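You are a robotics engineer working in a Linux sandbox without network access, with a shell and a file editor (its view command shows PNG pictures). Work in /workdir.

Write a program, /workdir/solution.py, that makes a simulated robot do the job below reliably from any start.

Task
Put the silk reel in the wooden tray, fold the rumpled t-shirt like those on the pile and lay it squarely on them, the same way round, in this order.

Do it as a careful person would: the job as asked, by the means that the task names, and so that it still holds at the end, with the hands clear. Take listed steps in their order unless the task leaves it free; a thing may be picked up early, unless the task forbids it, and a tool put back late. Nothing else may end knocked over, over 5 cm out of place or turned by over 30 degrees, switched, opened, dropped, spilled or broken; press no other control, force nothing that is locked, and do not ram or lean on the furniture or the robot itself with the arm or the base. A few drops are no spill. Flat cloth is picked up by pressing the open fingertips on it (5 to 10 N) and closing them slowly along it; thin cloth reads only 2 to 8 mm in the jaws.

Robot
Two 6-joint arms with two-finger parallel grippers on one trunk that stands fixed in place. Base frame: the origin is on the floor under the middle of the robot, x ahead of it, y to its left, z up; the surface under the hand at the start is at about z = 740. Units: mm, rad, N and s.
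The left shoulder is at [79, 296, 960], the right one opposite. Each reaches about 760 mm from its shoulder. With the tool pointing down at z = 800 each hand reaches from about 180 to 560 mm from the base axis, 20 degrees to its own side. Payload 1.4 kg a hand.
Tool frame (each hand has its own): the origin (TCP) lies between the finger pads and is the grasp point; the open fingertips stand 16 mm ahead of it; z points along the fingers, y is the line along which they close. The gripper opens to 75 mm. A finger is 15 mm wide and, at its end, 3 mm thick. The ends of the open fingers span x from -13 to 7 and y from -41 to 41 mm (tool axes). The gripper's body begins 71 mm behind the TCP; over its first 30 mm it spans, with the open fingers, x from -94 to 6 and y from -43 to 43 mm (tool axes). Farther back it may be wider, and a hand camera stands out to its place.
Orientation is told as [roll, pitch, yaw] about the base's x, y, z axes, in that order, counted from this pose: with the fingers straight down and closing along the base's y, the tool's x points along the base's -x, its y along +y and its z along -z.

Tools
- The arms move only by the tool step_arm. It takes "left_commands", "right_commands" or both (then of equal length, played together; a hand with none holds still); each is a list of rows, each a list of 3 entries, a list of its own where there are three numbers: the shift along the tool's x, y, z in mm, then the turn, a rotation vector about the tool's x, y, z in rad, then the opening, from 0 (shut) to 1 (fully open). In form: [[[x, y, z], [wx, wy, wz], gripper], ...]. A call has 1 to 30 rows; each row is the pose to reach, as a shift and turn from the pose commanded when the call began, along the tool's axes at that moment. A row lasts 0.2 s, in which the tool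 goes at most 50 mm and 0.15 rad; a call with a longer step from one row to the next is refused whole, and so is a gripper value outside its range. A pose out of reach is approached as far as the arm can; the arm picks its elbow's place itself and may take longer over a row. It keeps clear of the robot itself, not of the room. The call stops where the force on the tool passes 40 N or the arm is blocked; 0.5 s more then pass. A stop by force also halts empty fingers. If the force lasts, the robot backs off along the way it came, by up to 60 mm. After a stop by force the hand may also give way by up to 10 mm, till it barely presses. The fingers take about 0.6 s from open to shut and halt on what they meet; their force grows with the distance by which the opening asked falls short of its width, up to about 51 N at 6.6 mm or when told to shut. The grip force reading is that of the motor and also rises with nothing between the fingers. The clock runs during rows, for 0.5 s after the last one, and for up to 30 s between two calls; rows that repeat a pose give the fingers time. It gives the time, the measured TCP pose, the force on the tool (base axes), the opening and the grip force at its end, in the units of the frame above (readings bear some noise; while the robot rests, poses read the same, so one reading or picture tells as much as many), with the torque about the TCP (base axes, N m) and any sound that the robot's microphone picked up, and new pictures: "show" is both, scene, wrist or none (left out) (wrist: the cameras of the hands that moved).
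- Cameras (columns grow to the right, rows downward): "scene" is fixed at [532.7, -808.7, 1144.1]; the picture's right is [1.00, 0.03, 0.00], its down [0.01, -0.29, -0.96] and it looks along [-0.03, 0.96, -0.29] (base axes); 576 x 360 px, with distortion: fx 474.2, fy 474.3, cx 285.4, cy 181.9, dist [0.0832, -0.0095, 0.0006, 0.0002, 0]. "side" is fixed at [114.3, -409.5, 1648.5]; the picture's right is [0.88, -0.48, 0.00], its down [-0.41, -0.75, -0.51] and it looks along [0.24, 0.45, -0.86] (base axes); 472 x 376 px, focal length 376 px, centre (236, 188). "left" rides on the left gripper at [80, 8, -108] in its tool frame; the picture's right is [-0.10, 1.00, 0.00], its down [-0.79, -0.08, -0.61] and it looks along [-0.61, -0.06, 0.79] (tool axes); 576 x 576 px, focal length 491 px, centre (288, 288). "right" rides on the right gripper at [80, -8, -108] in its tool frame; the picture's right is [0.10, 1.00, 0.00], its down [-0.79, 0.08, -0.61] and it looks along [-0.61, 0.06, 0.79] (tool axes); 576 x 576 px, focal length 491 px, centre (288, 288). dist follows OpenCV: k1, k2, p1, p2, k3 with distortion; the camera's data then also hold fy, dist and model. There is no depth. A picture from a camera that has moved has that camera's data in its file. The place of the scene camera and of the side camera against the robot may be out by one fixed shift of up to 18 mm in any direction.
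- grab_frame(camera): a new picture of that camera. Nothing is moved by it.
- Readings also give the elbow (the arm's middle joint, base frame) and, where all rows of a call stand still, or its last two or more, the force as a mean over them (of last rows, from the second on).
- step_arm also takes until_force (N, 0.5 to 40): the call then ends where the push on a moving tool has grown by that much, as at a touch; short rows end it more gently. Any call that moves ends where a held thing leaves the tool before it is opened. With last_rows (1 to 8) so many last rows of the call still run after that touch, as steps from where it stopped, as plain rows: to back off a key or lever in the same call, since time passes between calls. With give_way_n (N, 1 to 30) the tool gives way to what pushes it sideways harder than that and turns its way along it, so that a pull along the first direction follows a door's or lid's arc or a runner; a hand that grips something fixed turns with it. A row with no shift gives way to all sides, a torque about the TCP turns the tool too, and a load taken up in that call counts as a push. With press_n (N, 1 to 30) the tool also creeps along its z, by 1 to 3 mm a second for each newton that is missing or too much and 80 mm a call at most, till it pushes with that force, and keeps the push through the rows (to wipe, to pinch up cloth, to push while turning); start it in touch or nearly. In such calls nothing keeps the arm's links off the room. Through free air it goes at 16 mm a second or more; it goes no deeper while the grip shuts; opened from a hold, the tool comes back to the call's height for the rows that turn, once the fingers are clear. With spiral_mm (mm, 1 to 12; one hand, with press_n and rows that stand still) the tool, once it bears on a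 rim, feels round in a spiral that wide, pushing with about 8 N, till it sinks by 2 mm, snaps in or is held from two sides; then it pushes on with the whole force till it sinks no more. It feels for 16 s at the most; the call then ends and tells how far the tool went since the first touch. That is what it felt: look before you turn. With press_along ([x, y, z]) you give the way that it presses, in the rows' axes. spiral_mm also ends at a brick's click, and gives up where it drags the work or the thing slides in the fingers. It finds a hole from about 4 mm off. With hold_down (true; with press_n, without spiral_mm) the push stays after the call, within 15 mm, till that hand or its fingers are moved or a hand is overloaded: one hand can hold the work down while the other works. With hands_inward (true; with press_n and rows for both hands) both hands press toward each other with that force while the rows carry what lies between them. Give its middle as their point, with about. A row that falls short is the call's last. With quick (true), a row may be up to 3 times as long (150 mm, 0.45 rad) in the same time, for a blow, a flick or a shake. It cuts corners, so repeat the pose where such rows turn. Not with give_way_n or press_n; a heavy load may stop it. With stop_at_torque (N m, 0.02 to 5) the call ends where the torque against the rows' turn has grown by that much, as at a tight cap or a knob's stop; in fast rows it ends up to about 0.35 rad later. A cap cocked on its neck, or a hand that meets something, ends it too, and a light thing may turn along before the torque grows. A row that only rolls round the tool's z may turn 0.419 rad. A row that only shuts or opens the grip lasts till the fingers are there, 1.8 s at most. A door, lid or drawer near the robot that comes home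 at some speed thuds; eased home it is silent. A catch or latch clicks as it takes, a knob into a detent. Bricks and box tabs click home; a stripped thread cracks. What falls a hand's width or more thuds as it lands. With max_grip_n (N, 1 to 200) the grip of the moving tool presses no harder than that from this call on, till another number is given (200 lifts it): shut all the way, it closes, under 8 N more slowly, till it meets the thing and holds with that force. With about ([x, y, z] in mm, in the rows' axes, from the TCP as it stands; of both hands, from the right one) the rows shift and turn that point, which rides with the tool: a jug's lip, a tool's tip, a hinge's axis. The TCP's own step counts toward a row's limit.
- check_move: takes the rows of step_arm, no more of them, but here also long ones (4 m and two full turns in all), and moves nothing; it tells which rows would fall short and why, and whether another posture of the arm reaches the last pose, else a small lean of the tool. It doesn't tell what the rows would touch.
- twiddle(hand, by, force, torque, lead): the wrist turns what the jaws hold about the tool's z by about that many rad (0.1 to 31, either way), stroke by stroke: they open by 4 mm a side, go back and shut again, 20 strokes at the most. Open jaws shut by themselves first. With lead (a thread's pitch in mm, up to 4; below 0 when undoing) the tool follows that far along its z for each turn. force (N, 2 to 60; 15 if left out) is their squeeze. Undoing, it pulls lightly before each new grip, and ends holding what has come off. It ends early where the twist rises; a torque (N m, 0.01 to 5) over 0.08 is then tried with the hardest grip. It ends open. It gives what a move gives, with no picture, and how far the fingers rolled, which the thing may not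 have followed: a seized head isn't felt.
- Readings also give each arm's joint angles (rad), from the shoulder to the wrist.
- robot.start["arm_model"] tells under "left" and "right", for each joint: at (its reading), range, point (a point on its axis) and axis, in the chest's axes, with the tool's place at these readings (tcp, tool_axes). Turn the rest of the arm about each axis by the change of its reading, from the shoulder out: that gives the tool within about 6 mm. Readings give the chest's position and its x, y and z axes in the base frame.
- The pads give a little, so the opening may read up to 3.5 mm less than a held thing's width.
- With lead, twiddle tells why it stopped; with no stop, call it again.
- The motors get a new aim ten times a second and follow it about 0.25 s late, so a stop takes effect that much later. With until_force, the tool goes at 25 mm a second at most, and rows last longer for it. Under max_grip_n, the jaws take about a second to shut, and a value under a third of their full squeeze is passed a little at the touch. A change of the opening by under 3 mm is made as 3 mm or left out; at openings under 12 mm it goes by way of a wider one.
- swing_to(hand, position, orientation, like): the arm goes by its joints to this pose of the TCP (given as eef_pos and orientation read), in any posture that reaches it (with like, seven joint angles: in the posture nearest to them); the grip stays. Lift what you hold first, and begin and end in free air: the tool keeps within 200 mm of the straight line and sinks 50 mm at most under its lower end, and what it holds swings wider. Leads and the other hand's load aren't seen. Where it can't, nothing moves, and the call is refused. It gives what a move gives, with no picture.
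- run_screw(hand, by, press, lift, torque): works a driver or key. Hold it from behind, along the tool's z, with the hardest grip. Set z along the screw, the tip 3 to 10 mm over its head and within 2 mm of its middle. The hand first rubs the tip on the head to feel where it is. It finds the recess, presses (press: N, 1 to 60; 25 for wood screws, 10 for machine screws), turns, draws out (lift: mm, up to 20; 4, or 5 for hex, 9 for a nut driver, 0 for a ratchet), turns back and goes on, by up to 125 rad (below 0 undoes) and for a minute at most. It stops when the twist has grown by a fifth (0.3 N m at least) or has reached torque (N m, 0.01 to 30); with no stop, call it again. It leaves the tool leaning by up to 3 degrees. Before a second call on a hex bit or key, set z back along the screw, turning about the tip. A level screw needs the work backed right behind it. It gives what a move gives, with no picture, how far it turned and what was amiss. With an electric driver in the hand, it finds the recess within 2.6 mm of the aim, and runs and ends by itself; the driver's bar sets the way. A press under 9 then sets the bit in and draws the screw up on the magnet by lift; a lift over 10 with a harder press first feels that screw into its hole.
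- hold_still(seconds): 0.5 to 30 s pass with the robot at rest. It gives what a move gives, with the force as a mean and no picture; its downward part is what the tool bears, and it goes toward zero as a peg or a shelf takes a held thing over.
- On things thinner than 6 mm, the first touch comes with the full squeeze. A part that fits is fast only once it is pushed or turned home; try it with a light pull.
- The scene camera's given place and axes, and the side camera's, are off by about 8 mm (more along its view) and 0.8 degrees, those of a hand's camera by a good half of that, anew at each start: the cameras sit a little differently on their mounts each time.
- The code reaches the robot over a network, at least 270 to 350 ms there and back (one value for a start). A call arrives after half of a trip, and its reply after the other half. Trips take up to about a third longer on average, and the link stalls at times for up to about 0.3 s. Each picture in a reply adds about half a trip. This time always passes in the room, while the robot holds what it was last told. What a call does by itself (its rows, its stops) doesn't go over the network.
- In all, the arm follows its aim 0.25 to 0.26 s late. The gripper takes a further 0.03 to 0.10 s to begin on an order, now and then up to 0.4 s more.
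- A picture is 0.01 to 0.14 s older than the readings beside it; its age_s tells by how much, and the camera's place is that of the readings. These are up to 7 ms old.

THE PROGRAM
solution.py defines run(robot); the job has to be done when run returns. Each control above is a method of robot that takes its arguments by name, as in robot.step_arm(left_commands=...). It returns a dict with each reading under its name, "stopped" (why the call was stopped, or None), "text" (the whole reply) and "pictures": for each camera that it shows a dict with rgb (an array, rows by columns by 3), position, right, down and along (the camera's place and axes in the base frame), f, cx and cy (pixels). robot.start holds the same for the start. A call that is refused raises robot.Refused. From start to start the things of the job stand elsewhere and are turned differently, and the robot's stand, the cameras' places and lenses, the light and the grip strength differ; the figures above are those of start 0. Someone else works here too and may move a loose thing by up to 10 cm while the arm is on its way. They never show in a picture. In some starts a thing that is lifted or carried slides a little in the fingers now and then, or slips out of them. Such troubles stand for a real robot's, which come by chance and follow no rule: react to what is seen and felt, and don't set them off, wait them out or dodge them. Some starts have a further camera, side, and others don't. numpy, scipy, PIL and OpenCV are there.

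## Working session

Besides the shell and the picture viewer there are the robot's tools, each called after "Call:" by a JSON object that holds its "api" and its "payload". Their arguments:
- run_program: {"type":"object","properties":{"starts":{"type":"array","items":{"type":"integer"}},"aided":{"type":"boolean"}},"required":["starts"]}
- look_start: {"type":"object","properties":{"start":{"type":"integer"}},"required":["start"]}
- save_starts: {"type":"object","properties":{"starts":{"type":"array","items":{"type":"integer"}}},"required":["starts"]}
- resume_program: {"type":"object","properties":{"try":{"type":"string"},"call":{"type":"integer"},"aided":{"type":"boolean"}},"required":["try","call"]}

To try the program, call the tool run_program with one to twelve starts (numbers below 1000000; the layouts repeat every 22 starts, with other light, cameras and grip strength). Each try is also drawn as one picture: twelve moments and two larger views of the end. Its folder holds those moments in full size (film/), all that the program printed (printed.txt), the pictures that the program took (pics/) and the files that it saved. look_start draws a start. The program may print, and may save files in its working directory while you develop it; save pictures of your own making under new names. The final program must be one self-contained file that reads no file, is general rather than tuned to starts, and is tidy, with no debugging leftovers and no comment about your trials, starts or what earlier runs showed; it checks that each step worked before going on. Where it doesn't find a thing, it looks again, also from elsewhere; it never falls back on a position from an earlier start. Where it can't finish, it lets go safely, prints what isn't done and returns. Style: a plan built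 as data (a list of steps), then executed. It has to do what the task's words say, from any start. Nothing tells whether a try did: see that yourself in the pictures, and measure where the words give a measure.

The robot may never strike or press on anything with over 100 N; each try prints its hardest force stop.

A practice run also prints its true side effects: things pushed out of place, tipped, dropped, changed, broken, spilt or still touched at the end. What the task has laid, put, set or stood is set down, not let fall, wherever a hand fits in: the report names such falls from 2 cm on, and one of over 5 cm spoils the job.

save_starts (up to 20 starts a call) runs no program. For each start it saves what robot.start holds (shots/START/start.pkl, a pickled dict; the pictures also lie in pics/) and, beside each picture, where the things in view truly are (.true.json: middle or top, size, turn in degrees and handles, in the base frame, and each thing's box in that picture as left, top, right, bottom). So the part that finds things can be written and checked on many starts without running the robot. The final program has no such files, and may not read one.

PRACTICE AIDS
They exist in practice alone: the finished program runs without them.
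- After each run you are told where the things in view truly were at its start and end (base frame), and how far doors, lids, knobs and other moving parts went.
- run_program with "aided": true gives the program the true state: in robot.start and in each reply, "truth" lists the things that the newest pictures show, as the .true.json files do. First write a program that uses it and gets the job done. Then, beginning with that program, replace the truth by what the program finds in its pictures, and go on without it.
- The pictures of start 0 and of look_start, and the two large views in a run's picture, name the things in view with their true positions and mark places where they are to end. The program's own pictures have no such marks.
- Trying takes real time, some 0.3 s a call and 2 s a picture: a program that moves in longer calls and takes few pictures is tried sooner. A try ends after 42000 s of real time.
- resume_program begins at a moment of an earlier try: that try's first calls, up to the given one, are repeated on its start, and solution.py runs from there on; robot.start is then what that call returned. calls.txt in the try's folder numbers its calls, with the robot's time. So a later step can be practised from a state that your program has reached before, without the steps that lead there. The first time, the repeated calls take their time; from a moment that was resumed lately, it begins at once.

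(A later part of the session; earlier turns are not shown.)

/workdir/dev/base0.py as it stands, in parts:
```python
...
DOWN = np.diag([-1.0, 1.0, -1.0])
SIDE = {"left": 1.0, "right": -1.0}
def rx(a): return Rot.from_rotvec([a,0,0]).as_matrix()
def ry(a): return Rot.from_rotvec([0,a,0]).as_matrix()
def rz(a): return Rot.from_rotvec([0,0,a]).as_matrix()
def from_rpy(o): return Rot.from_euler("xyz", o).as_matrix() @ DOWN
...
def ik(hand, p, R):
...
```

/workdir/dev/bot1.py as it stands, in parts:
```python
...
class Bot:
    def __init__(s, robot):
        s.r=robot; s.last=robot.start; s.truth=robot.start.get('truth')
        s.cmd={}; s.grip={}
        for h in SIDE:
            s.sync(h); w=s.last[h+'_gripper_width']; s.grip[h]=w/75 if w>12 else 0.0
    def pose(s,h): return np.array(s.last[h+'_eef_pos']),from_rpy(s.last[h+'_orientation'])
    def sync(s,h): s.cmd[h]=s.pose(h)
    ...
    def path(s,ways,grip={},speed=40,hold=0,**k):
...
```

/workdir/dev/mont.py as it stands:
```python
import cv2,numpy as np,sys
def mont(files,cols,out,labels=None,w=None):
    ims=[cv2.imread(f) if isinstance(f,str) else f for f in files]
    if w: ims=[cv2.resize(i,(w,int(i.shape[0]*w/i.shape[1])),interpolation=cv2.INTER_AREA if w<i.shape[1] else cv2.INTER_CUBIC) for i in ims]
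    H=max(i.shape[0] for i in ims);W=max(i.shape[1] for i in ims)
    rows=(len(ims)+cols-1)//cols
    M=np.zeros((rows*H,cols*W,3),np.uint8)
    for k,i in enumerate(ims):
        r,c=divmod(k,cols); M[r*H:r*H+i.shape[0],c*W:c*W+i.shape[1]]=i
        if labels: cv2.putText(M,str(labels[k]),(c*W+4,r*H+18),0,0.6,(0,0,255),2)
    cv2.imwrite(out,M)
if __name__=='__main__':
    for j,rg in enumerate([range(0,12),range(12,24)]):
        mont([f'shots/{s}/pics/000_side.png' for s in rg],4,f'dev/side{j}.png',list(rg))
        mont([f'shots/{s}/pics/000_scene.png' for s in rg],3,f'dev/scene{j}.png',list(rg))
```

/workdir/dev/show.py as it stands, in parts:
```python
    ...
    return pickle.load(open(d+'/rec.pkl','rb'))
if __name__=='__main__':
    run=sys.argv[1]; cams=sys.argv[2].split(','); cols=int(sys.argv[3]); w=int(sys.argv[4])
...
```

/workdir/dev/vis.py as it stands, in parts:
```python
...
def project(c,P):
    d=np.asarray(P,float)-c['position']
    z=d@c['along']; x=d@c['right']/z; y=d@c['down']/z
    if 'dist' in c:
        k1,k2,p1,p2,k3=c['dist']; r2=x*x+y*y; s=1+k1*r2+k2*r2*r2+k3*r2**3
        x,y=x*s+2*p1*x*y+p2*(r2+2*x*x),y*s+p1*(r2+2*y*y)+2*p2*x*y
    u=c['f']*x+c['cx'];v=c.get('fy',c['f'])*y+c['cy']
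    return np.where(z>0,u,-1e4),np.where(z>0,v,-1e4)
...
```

Call:
{"api": "run_program", "payload": {"starts": [15,37,3,9,19,2], "aided": true}}

```text
start 15: the program crashed; ended at 1 s after 1 calls; force stops 0; side effects: none; picture: runs/005_start15/film.png
truly, at the start (base frame, mm): silk reel middle [532.0, -309.0, 761.0], turned 12.0 degrees; wooden tray top [266.0, 271.0, 744.0], turned -117.0 degrees; rumpled t-shirt middle [411.0, 54.0, 748.0], its own corners (two of the hem, then the upper outer ends) [[331.0, 202.0, 742.0], [216.0, -26.0, 742.0], [467.0, -183.0, 743.0], [458.0, 255.0, 741.0]], the middle of its top edge [586.0, 55.0, 742.0], 67% lying open; wooden tray middle [266.0, 271.0, 750.0], turned -117.0 degrees; folded yellow t-shirt middle [338.0, -367.0, 771.0], turned -89.0 degrees; folded yellow t-shirt middle [349.0, -374.0, 750.0], turned -91.0 degrees
truly, at the end (base frame, mm): silk reel middle [532.0, -309.0, 761.0], turned 12.0 degrees; wooden tray top [266.0, 271.0, 744.0], turned -117.0 degrees; rumpled t-shirt middle [411.0, 54.0, 748.0], its own corners (two of the hem, then the upper outer ends) [[331.0, 202.0, 742.0], [216.0, -26.0, 742.0], [467.0, -183.0, 743.0], [458.0, 255.0, 741.0]], the middle of its top edge [586.0, 55.0, 742.0], 67% lying open; wooden tray middle [266.0, 271.0, 750.0], turned -117.0 degrees; folded yellow t-shirt middle [338.0, -367.0, 771.0], turned -89.0 degrees; folded yellow t-shirt middle [349.0, -374.0, 750.0], turned -91.0 degrees
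T0 1798781900.3143482
Traceback (most recent call last):
  File "solution.py", line 105, in run
    b.move({'left':P('left',*x),'right':P('right',*y)},show='wrist',hold=1)
    ~~~~~~^^^^^^^^^^^^^^^^^^^^^^^^^^^^^^^^^^^^^^^^^^^^^^^^^^^^^^^^^^^^^^^^^
  File "solution.py", line 89, in move
    def move(s,goals,**k): return s.path([goals],**k)
                                  ~~~~~~^^^^^^^^^^^^^
  File "solution.py", line 86, in path
    r=s.rows({h:t[i:i+30] for h,t in tr.items()},**k)
  File "solution.py", line 67, in rows
    r=s.call('step_arm',**k)
  File "solution.py", line 46, in call
    r=getattr(s.r,name)(**k)
Refused: 1.0013333333333332 is not a number from 0 to 1

start 37: the program ran to its end; ended at 47 s after 20 calls; force stops 0; side effects: none; picture: runs/005_start37/film.png
truly, at the start (base frame, mm): silk reel middle [532.0, -309.0, 761.0], turned 12.0 degrees; wooden tray top [266.0, 271.0, 744.0], turned -117.0 degrees; rumpled t-shirt middle [411.0, 54.0, 748.0], its own corners (two of the hem, then the upper outer ends) [[331.0, 202.0, 742.0], [216.0, -26.0, 742.0], [467.0, -183.0, 743.0], [458.0, 255.0, 741.0]], the middle of its top edge [586.0, 55.0, 742.0], 67% lying open; wooden tray middle [266.0, 271.0, 750.0], turned -117.0 degrees; folded yellow t-shirt middle [338.0, -367.0, 771.0], turned -89.0 degrees; folded yellow t-shirt middle [349.0, -374.0, 750.0], turned -91.0 degrees
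truly, at the end (base frame, mm): silk reel middle [532.0, -309.0, 761.0], turned 12.0 degrees; wooden tray top [266.0, 271.0, 744.0], turned -117.0 degrees; rumpled t-shirt middle [411.0, 54.0, 748.0], its own corners (two of the hem, then the upper outer ends) [[331.0, 202.0, 742.0], [216.0, -26.0, 742.0], [467.0, -183.0, 743.0], [458.0, 255.0, 741.0]], the middle of its top edge [586.0, 55.0, 742.0], 67% lying open; wooden tray middle [266.0, 271.0, 750.0], turned -117.0 degrees; folded yellow t-shirt middle [338.0, -367.0, 771.0], turned -89.0 degrees; folded yellow t-shirt middle [349.0, -374.0, 750.0], turned -91.0 degrees
08.7, 1010.3] err [-0.5 -1.5  0.3] [ 0.013 -0.002 -0.009] F [-1.2, -1.3, -1.2] w 75.0 0.0
12 step_arm real 1.9 t 27.2 None []
    left [317.6, 302.1, 951.1] err [-2.4  2.1  1.1] [ 0.005 -0.004  0.004] F [-2.9, 1.2, -1.3] w 75.0 0.2
    right [288.0, -137.8, 955.1] err [-1.4  1.6  5.1] [ 0.009 -0.013  0.005] F [-0.9, 0.3, 1.1] w 75.0 0.0
13 step_arm real 2.0 t 29.2 None []
    left [410.1, 302.9, 1000.9] err [0.1 2.9 0.9] [ 0.005 -0.003  0.002] F [-4.9, -1.3, -3.2] w 75.0 0.1
    right [366.8, -83.2, 999.8] err [-4.5 -1.2 -0.2] [0.001 0.007 0.001] F [-3.7, -2.9, -3.5] w 75.0 0.0
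14 step_arm real 2.1 t 31.7 None []
    left [460.1, 334.6, 905.7] err [ 1.6 -0.3  5.7] [ 0.001 -0.005 -0.012] F [0.4, -1.3, 1.3] w 75.0 0.0
    right [368.2, -44.6, 906.0] err [ 1.8 -1.7  6. ] [ 0.004 -0.006  0.001] F [0.0, -1.4, 1.3] w 75.0 0.0
15 step_arm real 2.5 t 35.1 None []
    left [461.2, 301.5, 896.0] err [ 1.2  1.5 -4. ] [0.001 0.014 0.012] F [3.5, -0.5, -0.6] w 75.0 0.1
    right [404.0, -100.1, 894.6] err [-2.4 -0.1 -5.4] [-0.012  0.014 -0.002] F [3.1, 3.2, 0.3] w 75.0 0.1
16 step_arm real 1.9 t 37.5 None []
    left [510.9, 298.0, 864.6] err [ 0.9 -2.   4.6] [-0.    -0.011 -0.01 ] F [-5.6, -0.3, 0.1] w 75.0 0.1
    right [450.5, -73.9, 863.7] err [0.8 1.1 3.7] [ 0.003 -0.01   0.008] F [-3.0, -1.7, -0.7] w 75.0 0.0
17 step_arm real 1.8 t 39.5 None []
    left [557.8, 298.1, 894.9] err [-2.2 -1.9 -5.1] [ 0.002  0.017 -0.01 ] F [2.6, -0.1, -0.3] w 45.0 0.0
    right [508.9, -41.1, 871.9] err [-1.4 -1.1 -8.1] [-0.01   0.014  0.005] F [9.2, 5.3, 0.7] w 45.0 0.0
18 step_arm real 2.4 t 42.3 None []
    left [363.1, 300.2, 878.6] err [ 3.1  0.2 -1.4] [-0.007  0.003  0.009] F [3.1, -0.1, -0.3] w 23.0 0.0
    right [254.1, -28.5, 876.7] err [ 4.8  1.2 -3.3] [-0.007 -0.01   0.002] F [2.4, 3.0, 0.2] w 23.0 0.0
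19 step_arm real 2.4 t 45.1 None []
    left [309.9, 300.7, 897.3] err [-0.1  0.7 -2.7] [ 0.009  0.007 -0.014] F [-2.6, 0.2, -1.6] w 0.0 41.7
    right [206.0, -93.2, 898.3] err [ 2.6  2.  -1.7] [ 0.    -0.002 -0.009] F [4.0, 3.6, 0.4] w 0.0 41.7
20 grab_frame real 0.7 t None None ['taken']
21 grab_frame real 0.8 t None None ['taken']
    shirt {'centre': [411.0, 54.0, 748.0], 'corners': [[447.0, 260.0, 742.0], [216.0, -26.0, 742.0], [456.0, -189.0, 743.0], [602.0, 97.0, 749.0]], 'top_z': 794.0, 'own_corners': [[331.0, 202.0, 742.0], [216.0, -26.0, 742.0], [467.0, -183.0, 743.0], [458.0, 255.0, 741.0]], 'lies_open': 0.67, 'neck': [586.0, 55.0, 742.0]}
T1 1798781942.0105062

start 3: the program ran to its end; ended at 46 s after 20 calls; force stops 0; side effects: none; picture: runs/005_start3/film.png
truly, at the start (base frame, mm): silk reel middle [546.0, -187.0, 761.0], turned -90.0 degrees; wooden tray top [260.0, 352.0, 744.0], turned -127.0 degrees; rumpled t-shirt middle [408.0, 34.0, 748.0], its own corners (two of the hem, then the upper outer ends) [[295.0, 159.0, 742.0], [238.0, -90.0, 742.0], [519.0, -182.0, 743.0], [405.0, 241.0, 741.0]], the middle of its top edge [578.0, 77.0, 742.0], 67% lying open; folded yellow t-shirt middle [338.0, -367.0, 771.0], turned -89.0 degrees; folded yellow t-shirt middle [349.0, -374.0, 750.0], turned -91.0 degrees; wooden tray middle [260.0, 352.0, 750.0], turned -127.0 degrees
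truly, at the end (base frame, mm): silk reel middle [546.0, -187.0, 761.0], turned -90.0 degrees; wooden tray top [260.0, 352.0, 744.0], turned -127.0 degrees; rumpled t-shirt middle [408.0, 34.0, 748.0], its own corners (two of the hem, then the upper outer ends) [[295.0, 159.0, 742.0], [238.0, -90.0, 742.0], [519.0, -182.0, 743.0], [405.0, 241.0, 741.0]], the middle of its top edge [578.0, 77.0, 742.0], 67% lying open; wooden tray middle [260.0, 352.0, 750.0], turned -127.0 degrees; folded yellow t-shirt middle [338.0, -367.0, 771.0], turned -89.0 degrees; folded yellow t-shirt middle [349.0, -374.0, 750.0], turned -91.0 degrees
.2] err [-2.   0.3 -0.8] [0.007 0.003 0.002] F [-2.2, -2.7, -2.5] w 75.0 0.1
12 step_arm real 1.8 t 27.1 None []
    left [316.3, 302.2, 951.9] err [-3.7  2.2  1.9] [ 0.004  0.005 -0.001] F [-1.6, 1.1, -0.6] w 75.0 0.0
    right [288.0, -137.9, 952.8] err [-1.4  1.5  2.8] [ 0.004 -0.011  0.002] F [-3.3, -1.7, -0.7] w 75.0 0.1
13 step_arm real 1.9 t 29.1 None []
    left [408.7, 301.1, 1001.8] err [-1.3  1.1  1.8] [ 0.    -0.005 -0.   ] F [-5.3, 0.5, -3.7] w 75.0 0.1
    right [366.2, -82.4, 1001.7] err [-5.1 -0.4  1.7] [ 0.003  0.011 -0.006] F [-4.3, -3.0, -2.9] w 75.0 0.0
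14 step_arm real 2.2 t 31.4 None []
    left [459.4, 332.5, 906.6] err [ 0.9 -2.4  6.6] [ 0.002 -0.01  -0.012] F [2.8, -0.4, 1.5] w 75.0 0.0
    right [369.0, -44.3, 906.7] err [ 2.6 -1.4  6.7] [ 0.008 -0.008  0.003] F [0.3, -0.1, 0.5] w 75.0 0.1
15 step_arm real 2.6 t 34.8 None []
    left [460.0, 301.9, 895.6] err [ 0.   1.9 -4.4] [-0.001  0.013  0.01 ] F [4.9, -0.8, 1.1] w 75.0 0.1
    right [405.8, -98.7, 894.8] err [-0.6  1.3 -5.2] [-0.01   0.013 -0.006] F [2.7, 3.1, 0.3] w 75.0 0.1
16 step_arm real 1.9 t 37.2 None []
    left [510.4, 296.8, 863.7] err [ 0.4 -3.2  3.7] [-0.    -0.007 -0.011] F [-7.8, -1.0, -0.5] w 75.0 0.1
    right [448.3, -73.8, 863.9] err [-1.4  1.2  3.9] [ 0.001 -0.005  0.01 ] F [-5.3, -2.8, -1.3] w 75.0 0.0
17 step_arm real 1.7 t 39.2 None []
    left [560.4, 297.7, 894.9] err [ 0.4 -2.3 -5.1] [-0.002  0.014 -0.01 ] F [5.2, -0.1, 1.0] w 45.0 0.1
    right [508.4, -40.0, 873.8] err [-1.9  0.  -6.2] [-0.003  0.01   0.006] F [5.3, 3.1, 0.9] w 45.0 0.1
18 step_arm real 2.2 t 41.9 None []
    left [363.9, 300.2, 877.1] err [ 3.9  0.2 -2.9] [-0.008  0.002  0.014] F [4.1, -0.2, -0.3] w 23.0 0.0
    right [252.5, -29.1, 876.4] err [ 3.2  0.6 -3.6] [-0.005 -0.003  0.009] F [2.9, 2.7, 0.3] w 23.0 0.0
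19 step_arm real 2.2 t 44.7 None []
    left [309.9, 299.6, 896.2] err [-0.1 -0.4 -3.8] [ 0.001  0.008 -0.012] F [-1.5, -0.1, -1.9] w 0.0 43.8
    right [205.9, -92.7, 896.9] err [ 2.5  2.5 -3.1] [ 0.003 -0.002 -0.014] F [2.3, 1.8, 0.6] w 0.0 43.5
20 grab_frame real 0.7 t None None ['taken']
21 grab_frame real 0.7 t None None ['taken']
    shirt {'centre': [408.0, 34.0, 748.0], 'corners': [[393.0, 243.0, 742.0], [238.0, -90.0, 742.0], [510.0, -191.0, 743.0], [583.0, 122.0, 749.0]], 'top_z': 794.0, 'own_corners': [[295.0, 159.0, 742.0], [238.0, -90.0, 742.0], [519.0, -182.0, 743.0], [405.0, 241.0, 741.0]], 'lies_open': 0.67, 'neck': [578.0, 77.0, 742.0]}
T1 1798781939.433213

start 9: the program ran to its end; ended at 46 s after 20 calls; force stops 0; side effects: none; picture: runs/005_start9/film.png
truly, at the start (base frame, mm): silk reel middle [542.0, -431.0, 761.0], turned -139.0 degrees; wooden tray top [340.0, 280.0, 744.0], turned -100.0 degrees; rumpled t-shirt middle [365.0, -30.0, 748.0], its own corners (two of the hem, then the upper outer ends) [[290.0, 121.0, 742.0], [167.0, -103.0, 742.0], [412.0, -268.0, 743.0], [418.0, 170.0, 741.0]], the middle of its top edge [540.0, -35.0, 742.0], 67% lying open; folded yellow t-shirt middle [338.0, -417.0, 771.0], turned -89.0 degrees; folded yellow t-shirt middle [349.0, -424.0, 750.0], turned -91.0 degrees; wooden tray middle [340.0, 280.0, 750.0], turned -100.0 degrees; shoulder piece middle [222.0, -705.0, 753.0], turned -77.0 degrees; neck disc middle [319.0, -705.0, 744.0], turned -90.0 degrees
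truly, at the end (base frame, mm): silk reel middle [542.0, -431.0, 761.0], turned -139.0 degrees; wooden tray top [340.0, 280.0, 744.0], turned -100.0 degrees; rumpled t-shirt middle [365.0, -30.0, 748.0], its own corners (two of the hem, then the upper outer ends) [[290.0, 121.0, 742.0], [167.0, -103.0, 742.0], [412.0, -268.0, 743.0], [418.0, 170.0, 741.0]], the middle of its top edge [540.0, -35.0, 742.0], 67% lying open; wooden tray middle [340.0, 280.0, 750.0], turned -100.0 degrees; folded yellow t-shirt middle [338.0, -417.0, 771.0], turned -89.0 degrees; folded yellow t-shirt middle [349.0, -424.0, 750.0], turned -91.0 degrees
5] err [-1.1 -1.5 -0.5] [ 0.006  0.    -0.008] F [-1.3, -1.8, -2.7] w 74.9 0.0
12 step_arm real 2.0 t 26.9 None []
    left [316.9, 302.8, 951.6] err [-3.1  2.8  1.6] [ 0.003 -0.005  0.004] F [-3.1, 0.8, 0.2] w 74.9 0.0
    right [288.9, -137.5, 954.5] err [-0.5  1.9  4.5] [ 0.009 -0.016  0.005] F [-0.6, 0.1, 1.1] w 74.9 0.0
13 step_arm real 1.8 t 28.9 None []
    left [409.0, 302.9, 1003.3] err [-1.   2.9  3.3] [ 0.004 -0.005  0.005] F [-4.9, 0.9, -2.2] w 74.9 0.0
    right [365.6, -82.3, 1001.4] err [-5.7 -0.3  1.4] [0.003 0.003 0.   ] F [-2.2, -1.0, -1.3] w 74.9 0.2
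14 step_arm real 2.0 t 31.2 None []
    left [461.1, 332.9, 905.4] err [ 2.6 -2.   5.4] [ 0.005 -0.011 -0.014] F [-5.0, -1.1, -0.3] w 74.9 0.2
    right [366.4, -46.4, 906.1] err [-0.  -3.5  6.1] [ 0.005 -0.011  0.005] F [-3.6, -2.0, -0.4] w 74.9 0.0
15 step_arm real 2.8 t 34.6 None []
    left [459.8, 302.2, 895.6] err [-0.2  2.2 -4.4] [0.002 0.014 0.012] F [4.9, 0.9, 0.2] w 74.9 0.1
    right [405.3, -99.7, 894.3] err [-1.1  0.3 -5.7] [-0.011  0.011 -0.003] F [2.2, 2.0, -0.2] w 74.9 0.1
16 step_arm real 2.0 t 37.0 None []
    left [510.3, 298.5, 865.0] err [ 0.3 -1.5  5. ] [ 0.002 -0.014 -0.012] F [-3.5, -0.7, -0.5] w 74.9 0.1
    right [449.6, -73.9, 864.2] err [-0.1  1.1  4.2] [ 0.004 -0.011  0.012] F [-0.1, -0.9, -0.3] w 74.9 0.1
17 step_arm real 1.9 t 39.0 None []
    left [559.3, 298.2, 894.8] err [-0.7 -1.8 -5.2] [ 0.004  0.016 -0.008] F [2.3, -0.3, 0.7] w 45.0 0.2
    right [508.9, -39.9, 871.4] err [-1.4  0.1 -8.6] [-0.01   0.017  0.005] F [-0.2, 0.7, -0.3] w 45.0 0.1
18 step_arm real 2.2 t 41.8 None []
    left [363.1, 299.8, 876.8] err [ 3.1 -0.2 -3.2] [-0.006  0.004  0.011] F [3.3, -0.7, 0.9] w 22.9 0.1
    right [252.4, -30.8, 875.5] err [ 3.1 -1.1 -4.5] [-0.004 -0.003  0.006] F [2.6, 1.8, 0.4] w 22.9 0.1
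19 step_arm real 2.3 t 44.6 None []
    left [310.1, 300.4, 896.2] err [ 0.1  0.4 -3.8] [ 0.002  0.007 -0.016] F [-0.2, 0.2, -0.7] w 0.0 45.1
    right [206.3, -92.7, 896.7] err [ 2.9  2.5 -3.3] [ 0.007  0.    -0.015] F [1.6, 3.1, 0.2] w 0.0 44.4
20 grab_frame real 0.7 t None None ['taken']
21 grab_frame real 0.7 t None None ['taken']
    shirt {'centre': [365.0, -30.0, 748.0], 'corners': [[407.0, 175.0, 742.0], [167.0, -103.0, 742.0], [401.0, -274.0, 743.0], [557.0, 7.0, 749.0]], 'top_z': 794.0, 'own_corners': [[290.0, 121.0, 742.0], [167.0, -103.0, 742.0], [412.0, -268.0, 743.0], [418.0, 170.0, 741.0]], 'lies_open': 0.67, 'neck': [540.0, -35.0, 742.0]}
T1 1798781939.3031764

start 19: the program crashed; ended at 0 s after 1 calls; force stops 0; side effects: none; picture: runs/005_start19/film.png
truly, at the start (base frame, mm): silk reel middle [572.0, -228.0, 761.0], turned -115.0 degrees; wooden tray top [401.0, 534.0, 744.0], turned -55.0 degrees; rumpled t-shirt middle [431.0, 155.0, 748.0], its own corners (two of the hem, then the upper outer ends) [[353.0, 304.0, 742.0], [236.0, 77.0, 742.0], [484.0, -82.0, 743.0], [480.0, 356.0, 741.0]], the middle of its top edge [607.0, 154.0, 742.0], 67% lying open; shoulder piece middle [272.0, -505.0, 753.0], turned -77.0 degrees; neck disc middle [369.0, -505.0, 744.0], turned -90.0 degrees; folded yellow t-shirt middle [388.0, -217.0, 771.0], turned -89.0 degrees; folded yellow t-shirt middle [399.0, -224.0, 750.0], turned -91.0 degrees; wooden tray middle [401.0, 534.0, 750.0], turned -55.0 degrees; form slice middle [368.0, -622.0, 753.0], turned -95.0 degrees; form slice middle [468.0, -622.0, 753.0], turned -97.0 degrees
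truly, at the end (base frame, mm): silk reel middle [572.0, -228.0, 761.0], turned -115.0 degrees; wooden tray top [401.0, 534.0, 744.0], turned -55.0 degrees; rumpled t-shirt middle [431.0, 155.0, 748.0], its own corners (two of the hem, then the upper outer ends) [[353.0, 304.0, 742.0], [236.0, 77.0, 742.0], [484.0, -82.0, 743.0], [480.0, 356.0, 741.0]], the middle of its top edge [607.0, 154.0, 742.0], 67% lying open; shoulder piece middle [272.0, -505.0, 753.0], turned -77.0 degrees; neck disc middle [369.0, -505.0, 744.0], turned -90.0 degrees; folded yellow t-shirt middle [388.0, -217.0, 771.0], turned -89.0 degrees; folded yellow t-shirt middle [399.0, -224.0, 750.0], turned -91.0 degrees; wooden tray middle [401.0, 534.0, 750.0], turned -55.0 degrees; form slice middle [368.0, -622.0, 753.0], turned -95.0 degrees; form slice middle [468.0, -622.0, 753.0], turned -97.0 degrees
T0 1798781897.5541632
Traceback (most recent call last):
  File "solution.py", line 105, in run
    b.move({'left':P('left',*x),'right':P('right',*y)},show='wrist',hold=1)
    ~~~~~~^^^^^^^^^^^^^^^^^^^^^^^^^^^^^^^^^^^^^^^^^^^^^^^^^^^^^^^^^^^^^^^^^
  File "solution.py", line 89, in move
    def move(s,goals,**k): return s.path([goals],**k)
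                                  ~~~~~~^^^^^^^^^^^^^
  File "solution.py", line 86, in path
    r=s.rows({h:t[i:i+30] for h,t in tr.items()},**k)
  File "solution.py", line 67, in rows
    r=s.call('step_arm',**k)
  File "solution.py", line 46, in call
    r=getattr(s.r,name)(**k)
Refused: 1.0013333333333332 is not a number from 0 to 1

start 2: the program ran to its end; ended at 46 s after 20 calls; force stops 0; side effects: none; picture: runs/005_start2/film.png
truly, at the start (base frame, mm): silk reel middle [514.0, -280.0, 761.0], turned -87.0 degrees; wooden tray top [375.0, 512.0, 744.0], turned -126.0 degrees; rumpled t-shirt middle [383.0, 158.0, 748.0], its own corners (two of the hem, then the upper outer ends) [[304.0, 306.0, 742.0], [188.0, 79.0, 742.0], [438.0, -79.0, 743.0], [431.0, 359.0, 741.0]], the middle of its top edge [559.0, 158.0, 742.0], 67% lying open; folded yellow t-shirt middle [338.0, -267.0, 771.0], turned -89.0 degrees; folded yellow t-shirt middle [349.0, -274.0, 750.0], turned -91.0 degrees; neck disc middle [319.0, -555.0, 744.0], turned -90.0 degrees; wooden tray middle [375.0, 512.0, 750.0], turned -126.0 degrees
truly, at the end (base frame, mm): silk reel middle [514.0, -280.0, 761.0], turned -87.0 degrees; wooden tray top [375.0, 512.0, 744.0], turned -126.0 degrees; rumpled t-shirt middle [383.0, 158.0, 748.0], its own corners (two of the hem, then the upper outer ends) [[304.0, 306.0, 742.0], [188.0, 79.0, 742.0], [438.0, -79.0, 743.0], [431.0, 359.0, 741.0]], the middle of its top edge [559.0, 158.0, 742.0], 67% lying open; folded yellow t-shirt middle [338.0, -267.0, 771.0], turned -89.0 degrees; folded yellow t-shirt middle [349.0, -274.0, 750.0], turned -91.0 degrees; wooden tray middle [375.0, 512.0, 750.0], turned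 -126.0 degrees
4] err [-1.7  1.9  0.4] [ 0.012  0.001 -0.014] F [-2.6, -2.7, -1.2] w 74.9 0.0
12 step_arm real 1.8 t 26.9 None []
    left [313.6, 300.6, 951.4] err [-6.4  0.6  1.4] [0.004 0.002 0.001] F [-2.0, 0.6, -0.9] w 74.9 0.0
    right [287.9, -133.2, 953.8] err [-1.5  6.2  3.8] [ 0.021 -0.015  0.003] F [-1.5, -0.1, -0.2] w 74.9 0.1
13 step_arm real 1.8 t 28.9 None []
    left [411.0, 299.9, 1000.7] err [ 1.  -0.1  0.7] [ 0.004 -0.004  0.   ] F [-5.0, 0.3, -2.4] w 74.9 0.0
    right [367.8, -81.5, 1002.7] err [-3.5  0.5  2.7] [ 0.006 -0.     0.003] F [-2.7, -1.6, -1.9] w 74.9 0.0
14 step_arm real 2.0 t 31.3 None []
    left [460.3, 334.5, 906.8] err [ 1.8 -0.4  6.8] [ 0.006 -0.018 -0.011] F [-0.2, -0.1, 0.9] w 74.9 0.2
    right [370.3, -45.2, 906.1] err [ 3.9 -2.3  6.1] [ 0.007 -0.008  0.005] F [-1.1, -1.4, 0.9] w 74.9 0.1
15 step_arm real 2.7 t 34.7 None []
    left [458.7, 301.5, 894.6] err [-1.3  1.5 -5.4] [0.003 0.019 0.009] F [3.4, 0.1, -0.6] w 74.9 0.1
    right [405.2, -98.5, 895.1] err [-1.2  1.5 -4.9] [-0.014  0.018 -0.004] F [3.5, 2.3, 0.9] w 74.9 0.0
16 step_arm real 2.0 t 37.1 None []
    left [509.4, 300.1, 863.8] err [-0.6  0.1  3.8] [-0.    -0.004 -0.014] F [-5.6, -0.2, -1.8] w 74.9 0.0
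    right [448.7, -72.9, 863.4] err [-1.   2.1  3.4] [ 0.007 -0.017  0.014] F [-6.3, -3.5, -1.0] w 74.9 0.0
17 step_arm real 1.9 t 39.2 None []
    left [558.3, 299.6, 894.9] err [-1.7 -0.4 -5.1] [ 0.002  0.017 -0.008] F [9.3, -0.5, 0.8] w 45.0 0.0
    right [508.3, -40.6, 868.5] err [ -2.   -0.6 -11.5] [-0.019  0.024  0.005] F [4.9, 3.1, 0.7] w 45.0 0.1
18 step_arm real 2.3 t 42.0 None []
    left [363.4, 297.5, 878.6] err [ 3.4 -2.5 -1.4] [-0.007 -0.003  0.011] F [3.0, -0.1, 0.4] w 22.9 0.1
    right [251.6, -29.2, 875.2] err [ 2.3  0.5 -4.8] [-0.005 -0.005 -0.   ] F [3.2, 3.2, -1.0] w 22.9 0.2
19 step_arm real 2.5 t 44.7 None []
    left [310.1, 298.0, 896.7] err [ 0.1 -2.  -3.3] [ 0.002  0.001 -0.012] F [0.7, -1.4, -1.0] w 0.0 40.7
    right [205.3, -91.6, 898.3] err [ 1.9  3.6 -1.7] [ 0.004  0.003 -0.013] F [1.8, 1.0, -0.1] w 0.0 40.8
20 grab_frame real 0.7 t None None ['taken']
21 grab_frame real 0.7 t None None ['taken']
    shirt {'centre': [383.0, 158.0, 748.0], 'corners': [[419.0, 364.0, 742.0], [188.0, 79.0, 742.0], [427.0, -85.0, 743.0], [574.0, 201.0, 749.0]], 'top_z': 794.0, 'own_corners': [[304.0, 306.0, 742.0], [188.0, 79.0, 742.0], [438.0, -79.0, 743.0], [431.0, 359.0, 741.0]], 'lies_open': 0.67, 'neck': [559.0, 158.0, 742.0]}
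T1 1798781941.1616192
```

```bash
cd /workdir; grep -H '^T[01]' runs/*/printed.txt; grep -c UNREACH runs/*/printed.txt
```

```text
runs/005_start15/printed.txt:T0 1798781900.3143482
runs/005_start19/printed.txt:T0 1798781897.5541632
runs/005_start2/printed.txt:T0 1798781899.9632394
runs/005_start2/printed.txt:T1 1798781941.1616192
runs/005_start3/printed.txt:T0 1798781899.4425013
runs/005_start3/printed.txt:T1 1798781939.433213
runs/005_start37/printed.txt:T0 1798781899.8015912
runs/005_start37/printed.txt:T1 1798781942.0105062
runs/005_start9/printed.txt:T0 1798781898.993872
runs/005_start9/printed.txt:T1 1798781939.3031764
runs/003_start0/printed.txt:0
runs/004_start15/printed.txt:0
runs/005_start15/printed.txt:0
runs/005_start19/printed.txt:0
runs/005_start2/printed.txt:0
runs/005_start3/printed.txt:0
runs/005_start37/printed.txt:0
runs/005_start9/printed.txt:0
```

```bash
cd /workdir; cat > dev/cal0.py <<'E'
import sys; sys.path.insert(0,'/workdir/dev')
from vis import *
R=pickle.load(open('/workdir/runs/005_start2/rec.pkl','rb'))
ims=[]
for i in (1,4,6,11,16,17):
    for h in ('left','right'):
        ims.append(np.ascontiguousarray(R[i][2]['pictures'][h]['rgb'][...,::-1]))
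mont(ims,4,'/workdir/dev/t.png',range(12),w=480)
E
python3 dev/cal0.py
```

```text
(no output)
```

View /workdir/dev/t.png

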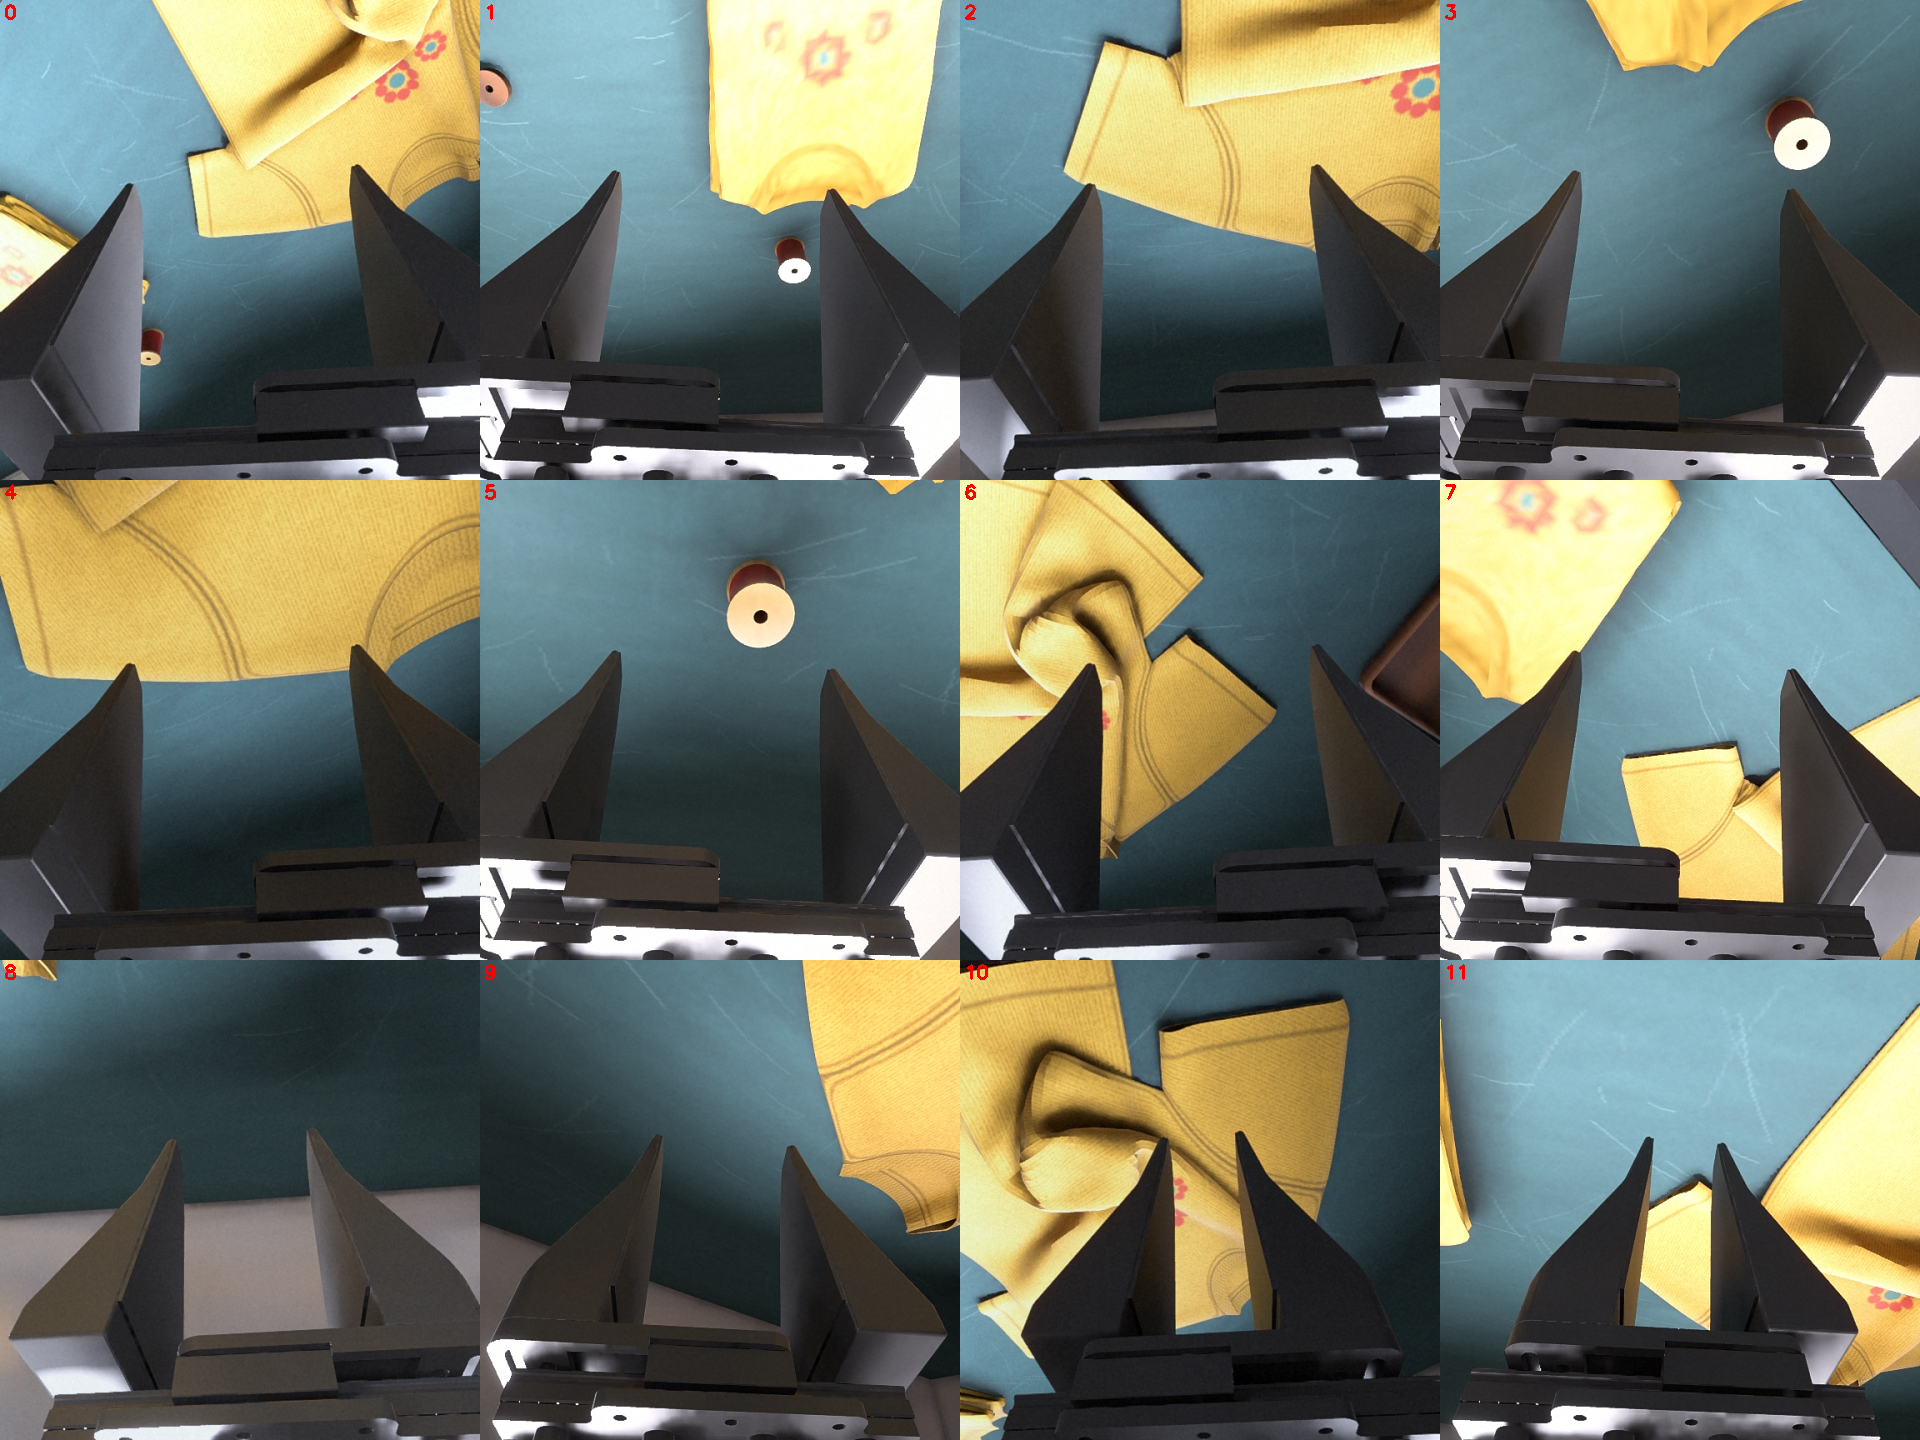

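```bash
cd /workdir; cat > dev/cal1.py <<'E'
import sys,time; sys.path.insert(0,'/workdir/dev')
from vis import *
from base0 import *
from scipy.optimize import least_squares
np.set_printoptions(precision=2,suppress=True,linewidth=170)
def frames(hand,q):
    """q: az,q2,q4,q5,th,gam -> TCP, R, joint points, axes"""
    o=np.array([60,300*SIDE[hand],960.]);R=rz(q[0]);P=[o];A=[R[:,2]]
    p=o+R@[20,0,0];P.append(p);A.append(R[:,1]);R=R@ry(q[1])
    p=p+R@[0,0,264];P.append(p);A.append(R[:,1]);R=R@ry(q[2]-np.pi/2)
    p=p+R@[245,0,60];P.append(p);A.append(R[:,1]);R=R@ry(q[3]-np.pi/2)
    p=p+R@[0,0,-74];P.append(p);A.append(R[:,0]);R=R@rx(q[4])
    P.append(p);A.append(R[:,2]);R=R@rz(q[5])@DOWN
    return p+166.3*R[:,2]+44*R[:,0],R,np.array(P),np.array(A)
def gmask():
    m=np.zeros((576,576),np.uint8)
    cv2.fillPoly(m,[np.array([(0,0),(575,0),(575,290),(450,165),(385,165),(385,380),(205,380),(205,165),(130,165),(0,300)])],1)
    return m
GM=gmask()
def tablemask(rgb):
    b=cv2.GaussianBlur(rgb,(0,0),2).astype('f4')+2
    r,g,bl=b[...,0],b[...,1],b[...,2]
    return ((g>1.10*r)&(bl>1.05*r)).astype(np.uint8)
S=1.0;X0,X1,Y0,Y1=120,800,-700,700
def rect(v,C,M):
    X,Y=np.meshgrid(np.arange(X0,X1,S,dtype='f4'),np.arange(Y0,Y1,S,dtype='f4'),indexing='ij')
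    K=np.array([[v['f'],0,v['cx']-.5],[0,v['f'],v['cy']-.5],[0,0,1]])
    H=K@M.T@np.array([[0,S,X0-C[0]],[S,0,Y0-C[1]],[0,0,740-C[2]]])
    sz=(int((Y1-Y0)/S),int((X1-X0)/S))
    fl=cv2.WARP_INVERSE_MAP|cv2.INTER_LINEAR
    g=cv2.warpPerspective(v['g'],H,sz,flags=fl);m=cv2.warpPerspective(v['m'],H,sz,flags=fl)
    dep=(X-C[0])*M[0,2]+(Y-C[1])*M[1,2]+(740-C[2])*M[2,2]
    m=((m>.99)&(dep>0)&(dep<560)).astype('f4')
    bl=lambda s:cv2.GaussianBlur(g*m,(0,0),s)/(cv2.GaussianBlur(m,(0,0),s)+1e-6)
    hp=np.clip((bl(1.2)-bl(4)),-.04,.04)*m
    return hp,m,H
def load(run):
    R=pickle.load(open(f'/workdir/runs/{run}/rec.pkl','rb'));V=[]
    for n,k,r in R:
        for h in SIDE:
            if h in (r.get('pictures') or {}) and r.get(h+'_gripper_width',0)>70:
                c=r['pictures'][h];p=np.array(r[h+'_eef_pos']);Rr=from_rpy(r[h+'_orientation'])
                v=dict(c);v.update(hand=h,p=p,R=Rr,q=ik(h,p,Rr)[0],C=np.array(c['position']),M=np.c_[c['right'],c['down'],c['along']],F=r[h+'_force'])
                v['g']=np.log(c['rgb'].astype('f4').mean(2)+8);v['m']=cv2.erode(tablemask(c['rgb'])*GM,np.ones((9,9))).astype('f4')
                V.append(v)
    return V,R[0][2]['truth']
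def match(V,poses,rad,thr=.55,half=24):
    RS=[rect(v,*p) for v,p in zip(V,poses)];out=[]
    for i,(a,ma,Ha) in enumerate(RS):
        inside=cv2.erode(ma,np.ones((2*half-7,2*half-7)))
        pts=cv2.goodFeaturesToTrack(a,25,.05,25,mask=inside.astype('u1'),blockSize=25)
        if pts is None: continue
        for j,(b,mb,Hb) in enumerate(RS):
            if j==i: continue
            for x,y in pts[:,0].astype(int):
                w=half+rad
                if min(x,y)<half or x>=a.shape[1]-half or y>=a.shape[0]-half or mb[y,x]==0: continue
                x0,y0=max(x-w,0),max(y-w,0)
                c=cv2.matchTemplate(b[y0:y+w+1,x0:x+w+1],a[y-half:y+half+1,x-half:x+half+1],cv2.TM_CCORR_NORMED)
                _,mx,_,(u,v)=cv2.minMaxLoc(c)
                if mx<thr or u in(0,c.shape[1]-1) or v in (0,c.shape[0]-1): continue
                d=c.copy();d[max(v-5,0):v+6,max(u-5,0):u+6]=0
                if d.max()>.85*mx: continue
                sub=lambda l,m,r:.5*(l-r)/(l-2*m+r)
                xx=x0+half+u+sub(*c[v,u-1:u+2]);yy=y0+half+v+sub(*c[v-1:v+2,u])
                if mb[int(yy),int(xx)]==0: continue
                pa=Ha@[x,y,1];pb=Hb@[xx,yy,1]
                ray=lambda p,vv:[(p[0]/p[2]-vv['cx']+.5)/vv['f'],(p[1]/p[2]-vv['cy']+.5)/vv['f'],1]
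                out.append((i,j,*ray(pa,V[i]),*ray(pb,V[j]),mx))
    return np.array(out),RS
def hit(C,M,ray,z=740):
    d=np.einsum('nij,nj->ni',M,ray);return C+d*((z-C[:,2])/d[:,2])[:,None]
def model(v,x):
    h=v['hand'];x=x[:15] if h=='left' else x[15:]
    p,R,P,A=frames(h,v['q'])
    com=[(P[1]+P[2])/2,(P[2]+P[3])/2,P[4]+60*R[:,2]];ms=[1.2,1.0,1.4]
    tq=np.zeros(6)
    for j,first in((1,0),(2,1),(3,2),(4,2)):
        tq[j]=sum(m*9.81e-3*np.cross(c-P[j],[0,0,-1])@A[j] for c,m in zip(com[first:],ms[first:]))
    dq=x[:6]*.01+tq*np.r_[0,x[6],x[7],x[8],x[8],0]*.001
    p2,R2,_,_=frames(h,v['q']+dq)
    c=v['R'].T@(v['C']-v['p'])+x[9:12];m=Rot.from_rotvec(x[12:15]*.01).as_matrix()@v['R'].T@v['M']
    return p2+R2@c,R2@m,p2,R2
SIG=np.tile([1.5,1.5,1.5,4,4,4,2,2,10,4,4,4,.5,.5,.5],2)
def fit(V,m,x,scale):
    i,j=m[:,0].astype(int),m[:,1].astype(int)
    def res(x):
        ps=[model(v,x) for v in V];C=np.array([p[0] for p in ps]);M=np.array([p[1] for p in ps])
        return (hit(C[i],M[i],m[:,2:5])-hit(C[j],M[j],m[:,5:8]))[:,:2]
    for sc in scale:
        e=np.linalg.norm(res(x),axis=1);w=1/np.sqrt(1+(e/sc)**2)/3
        x=least_squares(lambda x:np.r_[(res(x)*w[:,None]).ravel(),x/SIG],x,max_nfev=3).x
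    return x,np.linalg.norm(res(x),axis=1)
if __name__=='__main__':
  for run in sys.argv[1:]:
    V,truth=load(run);x=np.zeros(30);t=time.time()
    for rad in (55,20):
        m,RS=match(V,[model(v,x)[:2] for v in V],rad)
        x,e=fit(V,m,x,[30,10,5,3] if rad>30 else [3,3])
        print(run,len(V),len(m),np.percentile(e,[25,50,75,90]),time.time()-t)
    print(x.reshape(2,15))
    for h in SIDE:
        print(h,'tcp err',np.array([model(v,x)[2]-v['p'] for v in V if v['hand']==h]).T)
    pickle.dump((m,x),open(f'/workdir/dev/m_{run}.pkl','wb'))
    mont([np.clip(128+r[0][::-1,::-1][:,300:1100]*4000,0,255).astype('u1')[...,None].repeat(3,2) for r in RS[2:8]],2,'/workdir/dev/t.png')
E
python3 dev/cal1.py 005_start2 005_start3 005_start9 005_start37
```

```text
005_start2 32 684 [0.76 1.46 2.09 2.91] 4.834376573562622
005_start2 32 845 [0.75 1.35 2.12 2.85] 8.50916314125061
[[-4.81 -1.32  0.06 -4.26  1.97  4.85  0.77  0.93  8.28 -5.52 -0.95 -4.09  0.43 -1.05 -0.06]
 [-3.18 -1.77  1.3   3.59 -2.44  1.86  1.12  1.75  5.72  1.75 -0.85 -8.8  -0.27 -0.98 -0.02]]
left tcp err [[  6.86  -2.01   0.21  -3.    -3.87  -2.7   -2.82  -5.63  -5.14  -4.01  10.34   9.14   8.75  11.3    7.86   9.04]
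 [-11.91 -15.94 -15.6  -19.07 -19.96 -20.02 -22.7  -24.66 -16.45 -14.25  -9.51 -11.5  -16.19 -17.02 -18.56 -20.93]
 [ -0.8   -0.44  -3.23   0.41  -0.5    0.19  -0.73   2.09  -0.26  -2.37  -0.57  -3.45  -0.39  -0.47   0.11  -0.73]]
right tcp err [[-17.63 -15.92 -12.74 -13.45 -16.05 -13.26 -13.65 -15.06 -13.67 -13.54  -1.45  -2.32  -1.56  -0.92  -2.4   -2.39]
 [ -7.35  -9.75 -12.69 -15.55 -15.12 -17.82 -18.9  -20.43 -15.22 -12.6  -19.51 -18.29 -21.27 -22.01 -22.09 -23.17]
 [  0.61   0.37   3.06   0.26  -0.66   0.65  -0.41  -4.8    1.     2.58   0.23   2.89  -0.74  -0.65   0.65  -0.41]]
005_start3 32 475 [0.57 1.02 1.55 2.26] 4.3961498737335205
005_start3 32 615 [0.54 1.16 1.74 2.42] 7.647231817245483
[[-0.51 -0.75  0.89 -6.63  2.91 -6.46  0.51  0.69  7.29  2.71  5.41 -6.46  0.4  -0.53  0.01]
 [ 0.61 -0.42 -0.5  -6.47  3.53  5.54 -0.02  0.25 12.26 -1.2   1.72 -3.46  0.33  0.39 -0.12]]
left tcp err [[13.38 14.21 14.14 14.39 12.61 15.04 14.23 12.89 10.74 12.45 12.01 12.76 13.65 10.94 15.05 13.39]
 [ 3.17 -3.9  -2.43 -3.18 -2.75 -4.16 -2.1  -1.72 -4.54 -6.58  8.53  6.37  5.88  6.82  4.1   5.23]
 [-4.25 -3.58 -7.23 -2.63 -4.13 -2.82 -4.02 -0.01 -3.79 -6.08 -3.72 -7.54 -3.66 -4.16 -2.78 -4.03]]
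right tcp err [[18.45 17.01 16.99 16.27 16.28 18.22 17.02 15.   18.55 17.52  9.   10.76  9.63  8.78 11.85 11.53]
 [-2.87  2.08  5.06  5.61  4.06  7.62  6.31  6.56  7.96  5.13 14.54 14.08 13.87 14.27 15.8  14.01]
 [-0.63 -0.57 -5.23  0.05  1.34 -0.22  0.6   5.84 -0.24 -3.74 -0.15 -4.79  1.51  1.38 -0.27  0.56]]
005_start9 32 548 [0.69 1.17 1.83 2.52] 4.390454530715942
005_start9 32 639 [0.68 1.11 1.84 2.58] 7.595065116882324
[[-0.08 -0.24  0.03 -2.45  1.31  2.83  0.3   1.37  9.01  0.39 -1.35 -2.09 -0.04 -0.19 -0.03]
 [ 2.81 -0.37  0.06 -2.34 -4.74  1.7   0.66 -1.04 10.2   8.32 -0.21 -6.51  0.64 -0.53 -0.02]]
left tcp err [[ 4.54  3.95  4.4   3.94  4.14  3.27  3.86  2.58  3.82  3.17  4.21  4.83  4.63  4.5   3.45  4.11]
 [-2.   -2.39 -2.24 -2.   -2.18 -1.23 -1.61 -0.92 -2.88 -3.23  1.46  0.75  0.66  1.33  0.62  0.54]
 [-2.55 -2.41 -3.71 -2.1  -2.71 -2.17 -2.83 -2.01 -2.37 -3.07 -2.21 -3.72 -2.39 -2.73 -2.18 -2.79]]
right tcp err [[ 5.65  6.31  7.44  6.58  6.1   7.68  6.34  5.1   8.24  7.49  5.14  6.32  3.88  2.99  4.91  3.38]
 [-5.64 -2.59 -1.22  1.41  2.02  3.44  4.21  5.54  1.07 -1.35  4.17  3.83  5.31  5.69  6.86  6.84]
 [ 1.97  0.31 -2.22 -0.42 -1.61  0.47 -1.36  0.62  1.53 -1.47 -0.08 -2.23  0.   -1.52  0.51 -1.31]]
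005_start37 32 817 [0.73 1.18 1.78 2.34] 4.460257291793823
005_start37 32 923 [0.75 1.16 1.87 2.33] 7.701517105102539
[[-0.11 -1.02  1.81 -2.35  4.31  5.29  0.76  0.47  9.33  8.87  6.02 -7.49  0.49 -0.7  -0.19]
 [ 1.76  0.81  0.32 -3.95  2.7   8.07  0.45 -0.87  7.1   1.73  3.63 -2.76  0.8  -0.61 -0.18]]
left tcp err [[ 2.61  3.89  3.68  3.75  4.07  1.97  2.89  1.61  4.63  3.82  0.27  1.1   1.61  0.94 -0.56  0.89]
 [ 4.02  2.62  2.94  2.75  2.81  4.42  3.33  4.    2.57  2.5   4.66  4.55  4.45  4.85  4.81  4.33]
 [-4.32 -3.77 -4.6  -3.71 -4.89 -2.93 -4.45 -4.51 -4.7  -4.04 -3.73 -4.57 -3.8  -4.91 -2.94 -4.48]]
right tcp err [[ 2.58 11.04  9.68 10.2   8.16 10.92  8.43  7.96 11.02  9.14  3.85  4.36  3.75  0.64  4.56  2.81]
 [ 9.95  3.71  5.59  7.27  7.43  9.61  9.07  9.92  8.67  5.55 11.44 10.51 12.08 11.   13.8  12.08]
 [-3.91 -3.87 -7.01 -5.31 -5.37 -6.68 -7.06 -4.41 -4.85 -5.98 -4.48 -7.17 -4.92 -5.44 -6.68 -7.05]]
```

```bash
cd /workdir; cat > dev/cal2.py <<'E'
from cal1 import *
ims=[]
for run in ['005_start2','005_start3','005_start9','005_start37']:
    V,_=load(run)
    for h in SIDE:
        a=np.array([v['rgb'] for v in V if v['hand']==h][:5]).astype('f4')
        b=np.array([cv2.GaussianBlur(i,(0,0),.8) for i in a])
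        sat=(b.max(-1)-b.min(-1))
        s=np.mean(sat,0)
        for im in (np.median(a,0)[...,::-1],np.clip(s*4,0,255)[...,None].repeat(3,2)):
            ims.append(im[150:330,90:500].astype('u1'))
mont(ims,4,'/workdir/dev/t.png',w=480)
E
cd dev; python3 cal2.py
```

```text
(no output)
```

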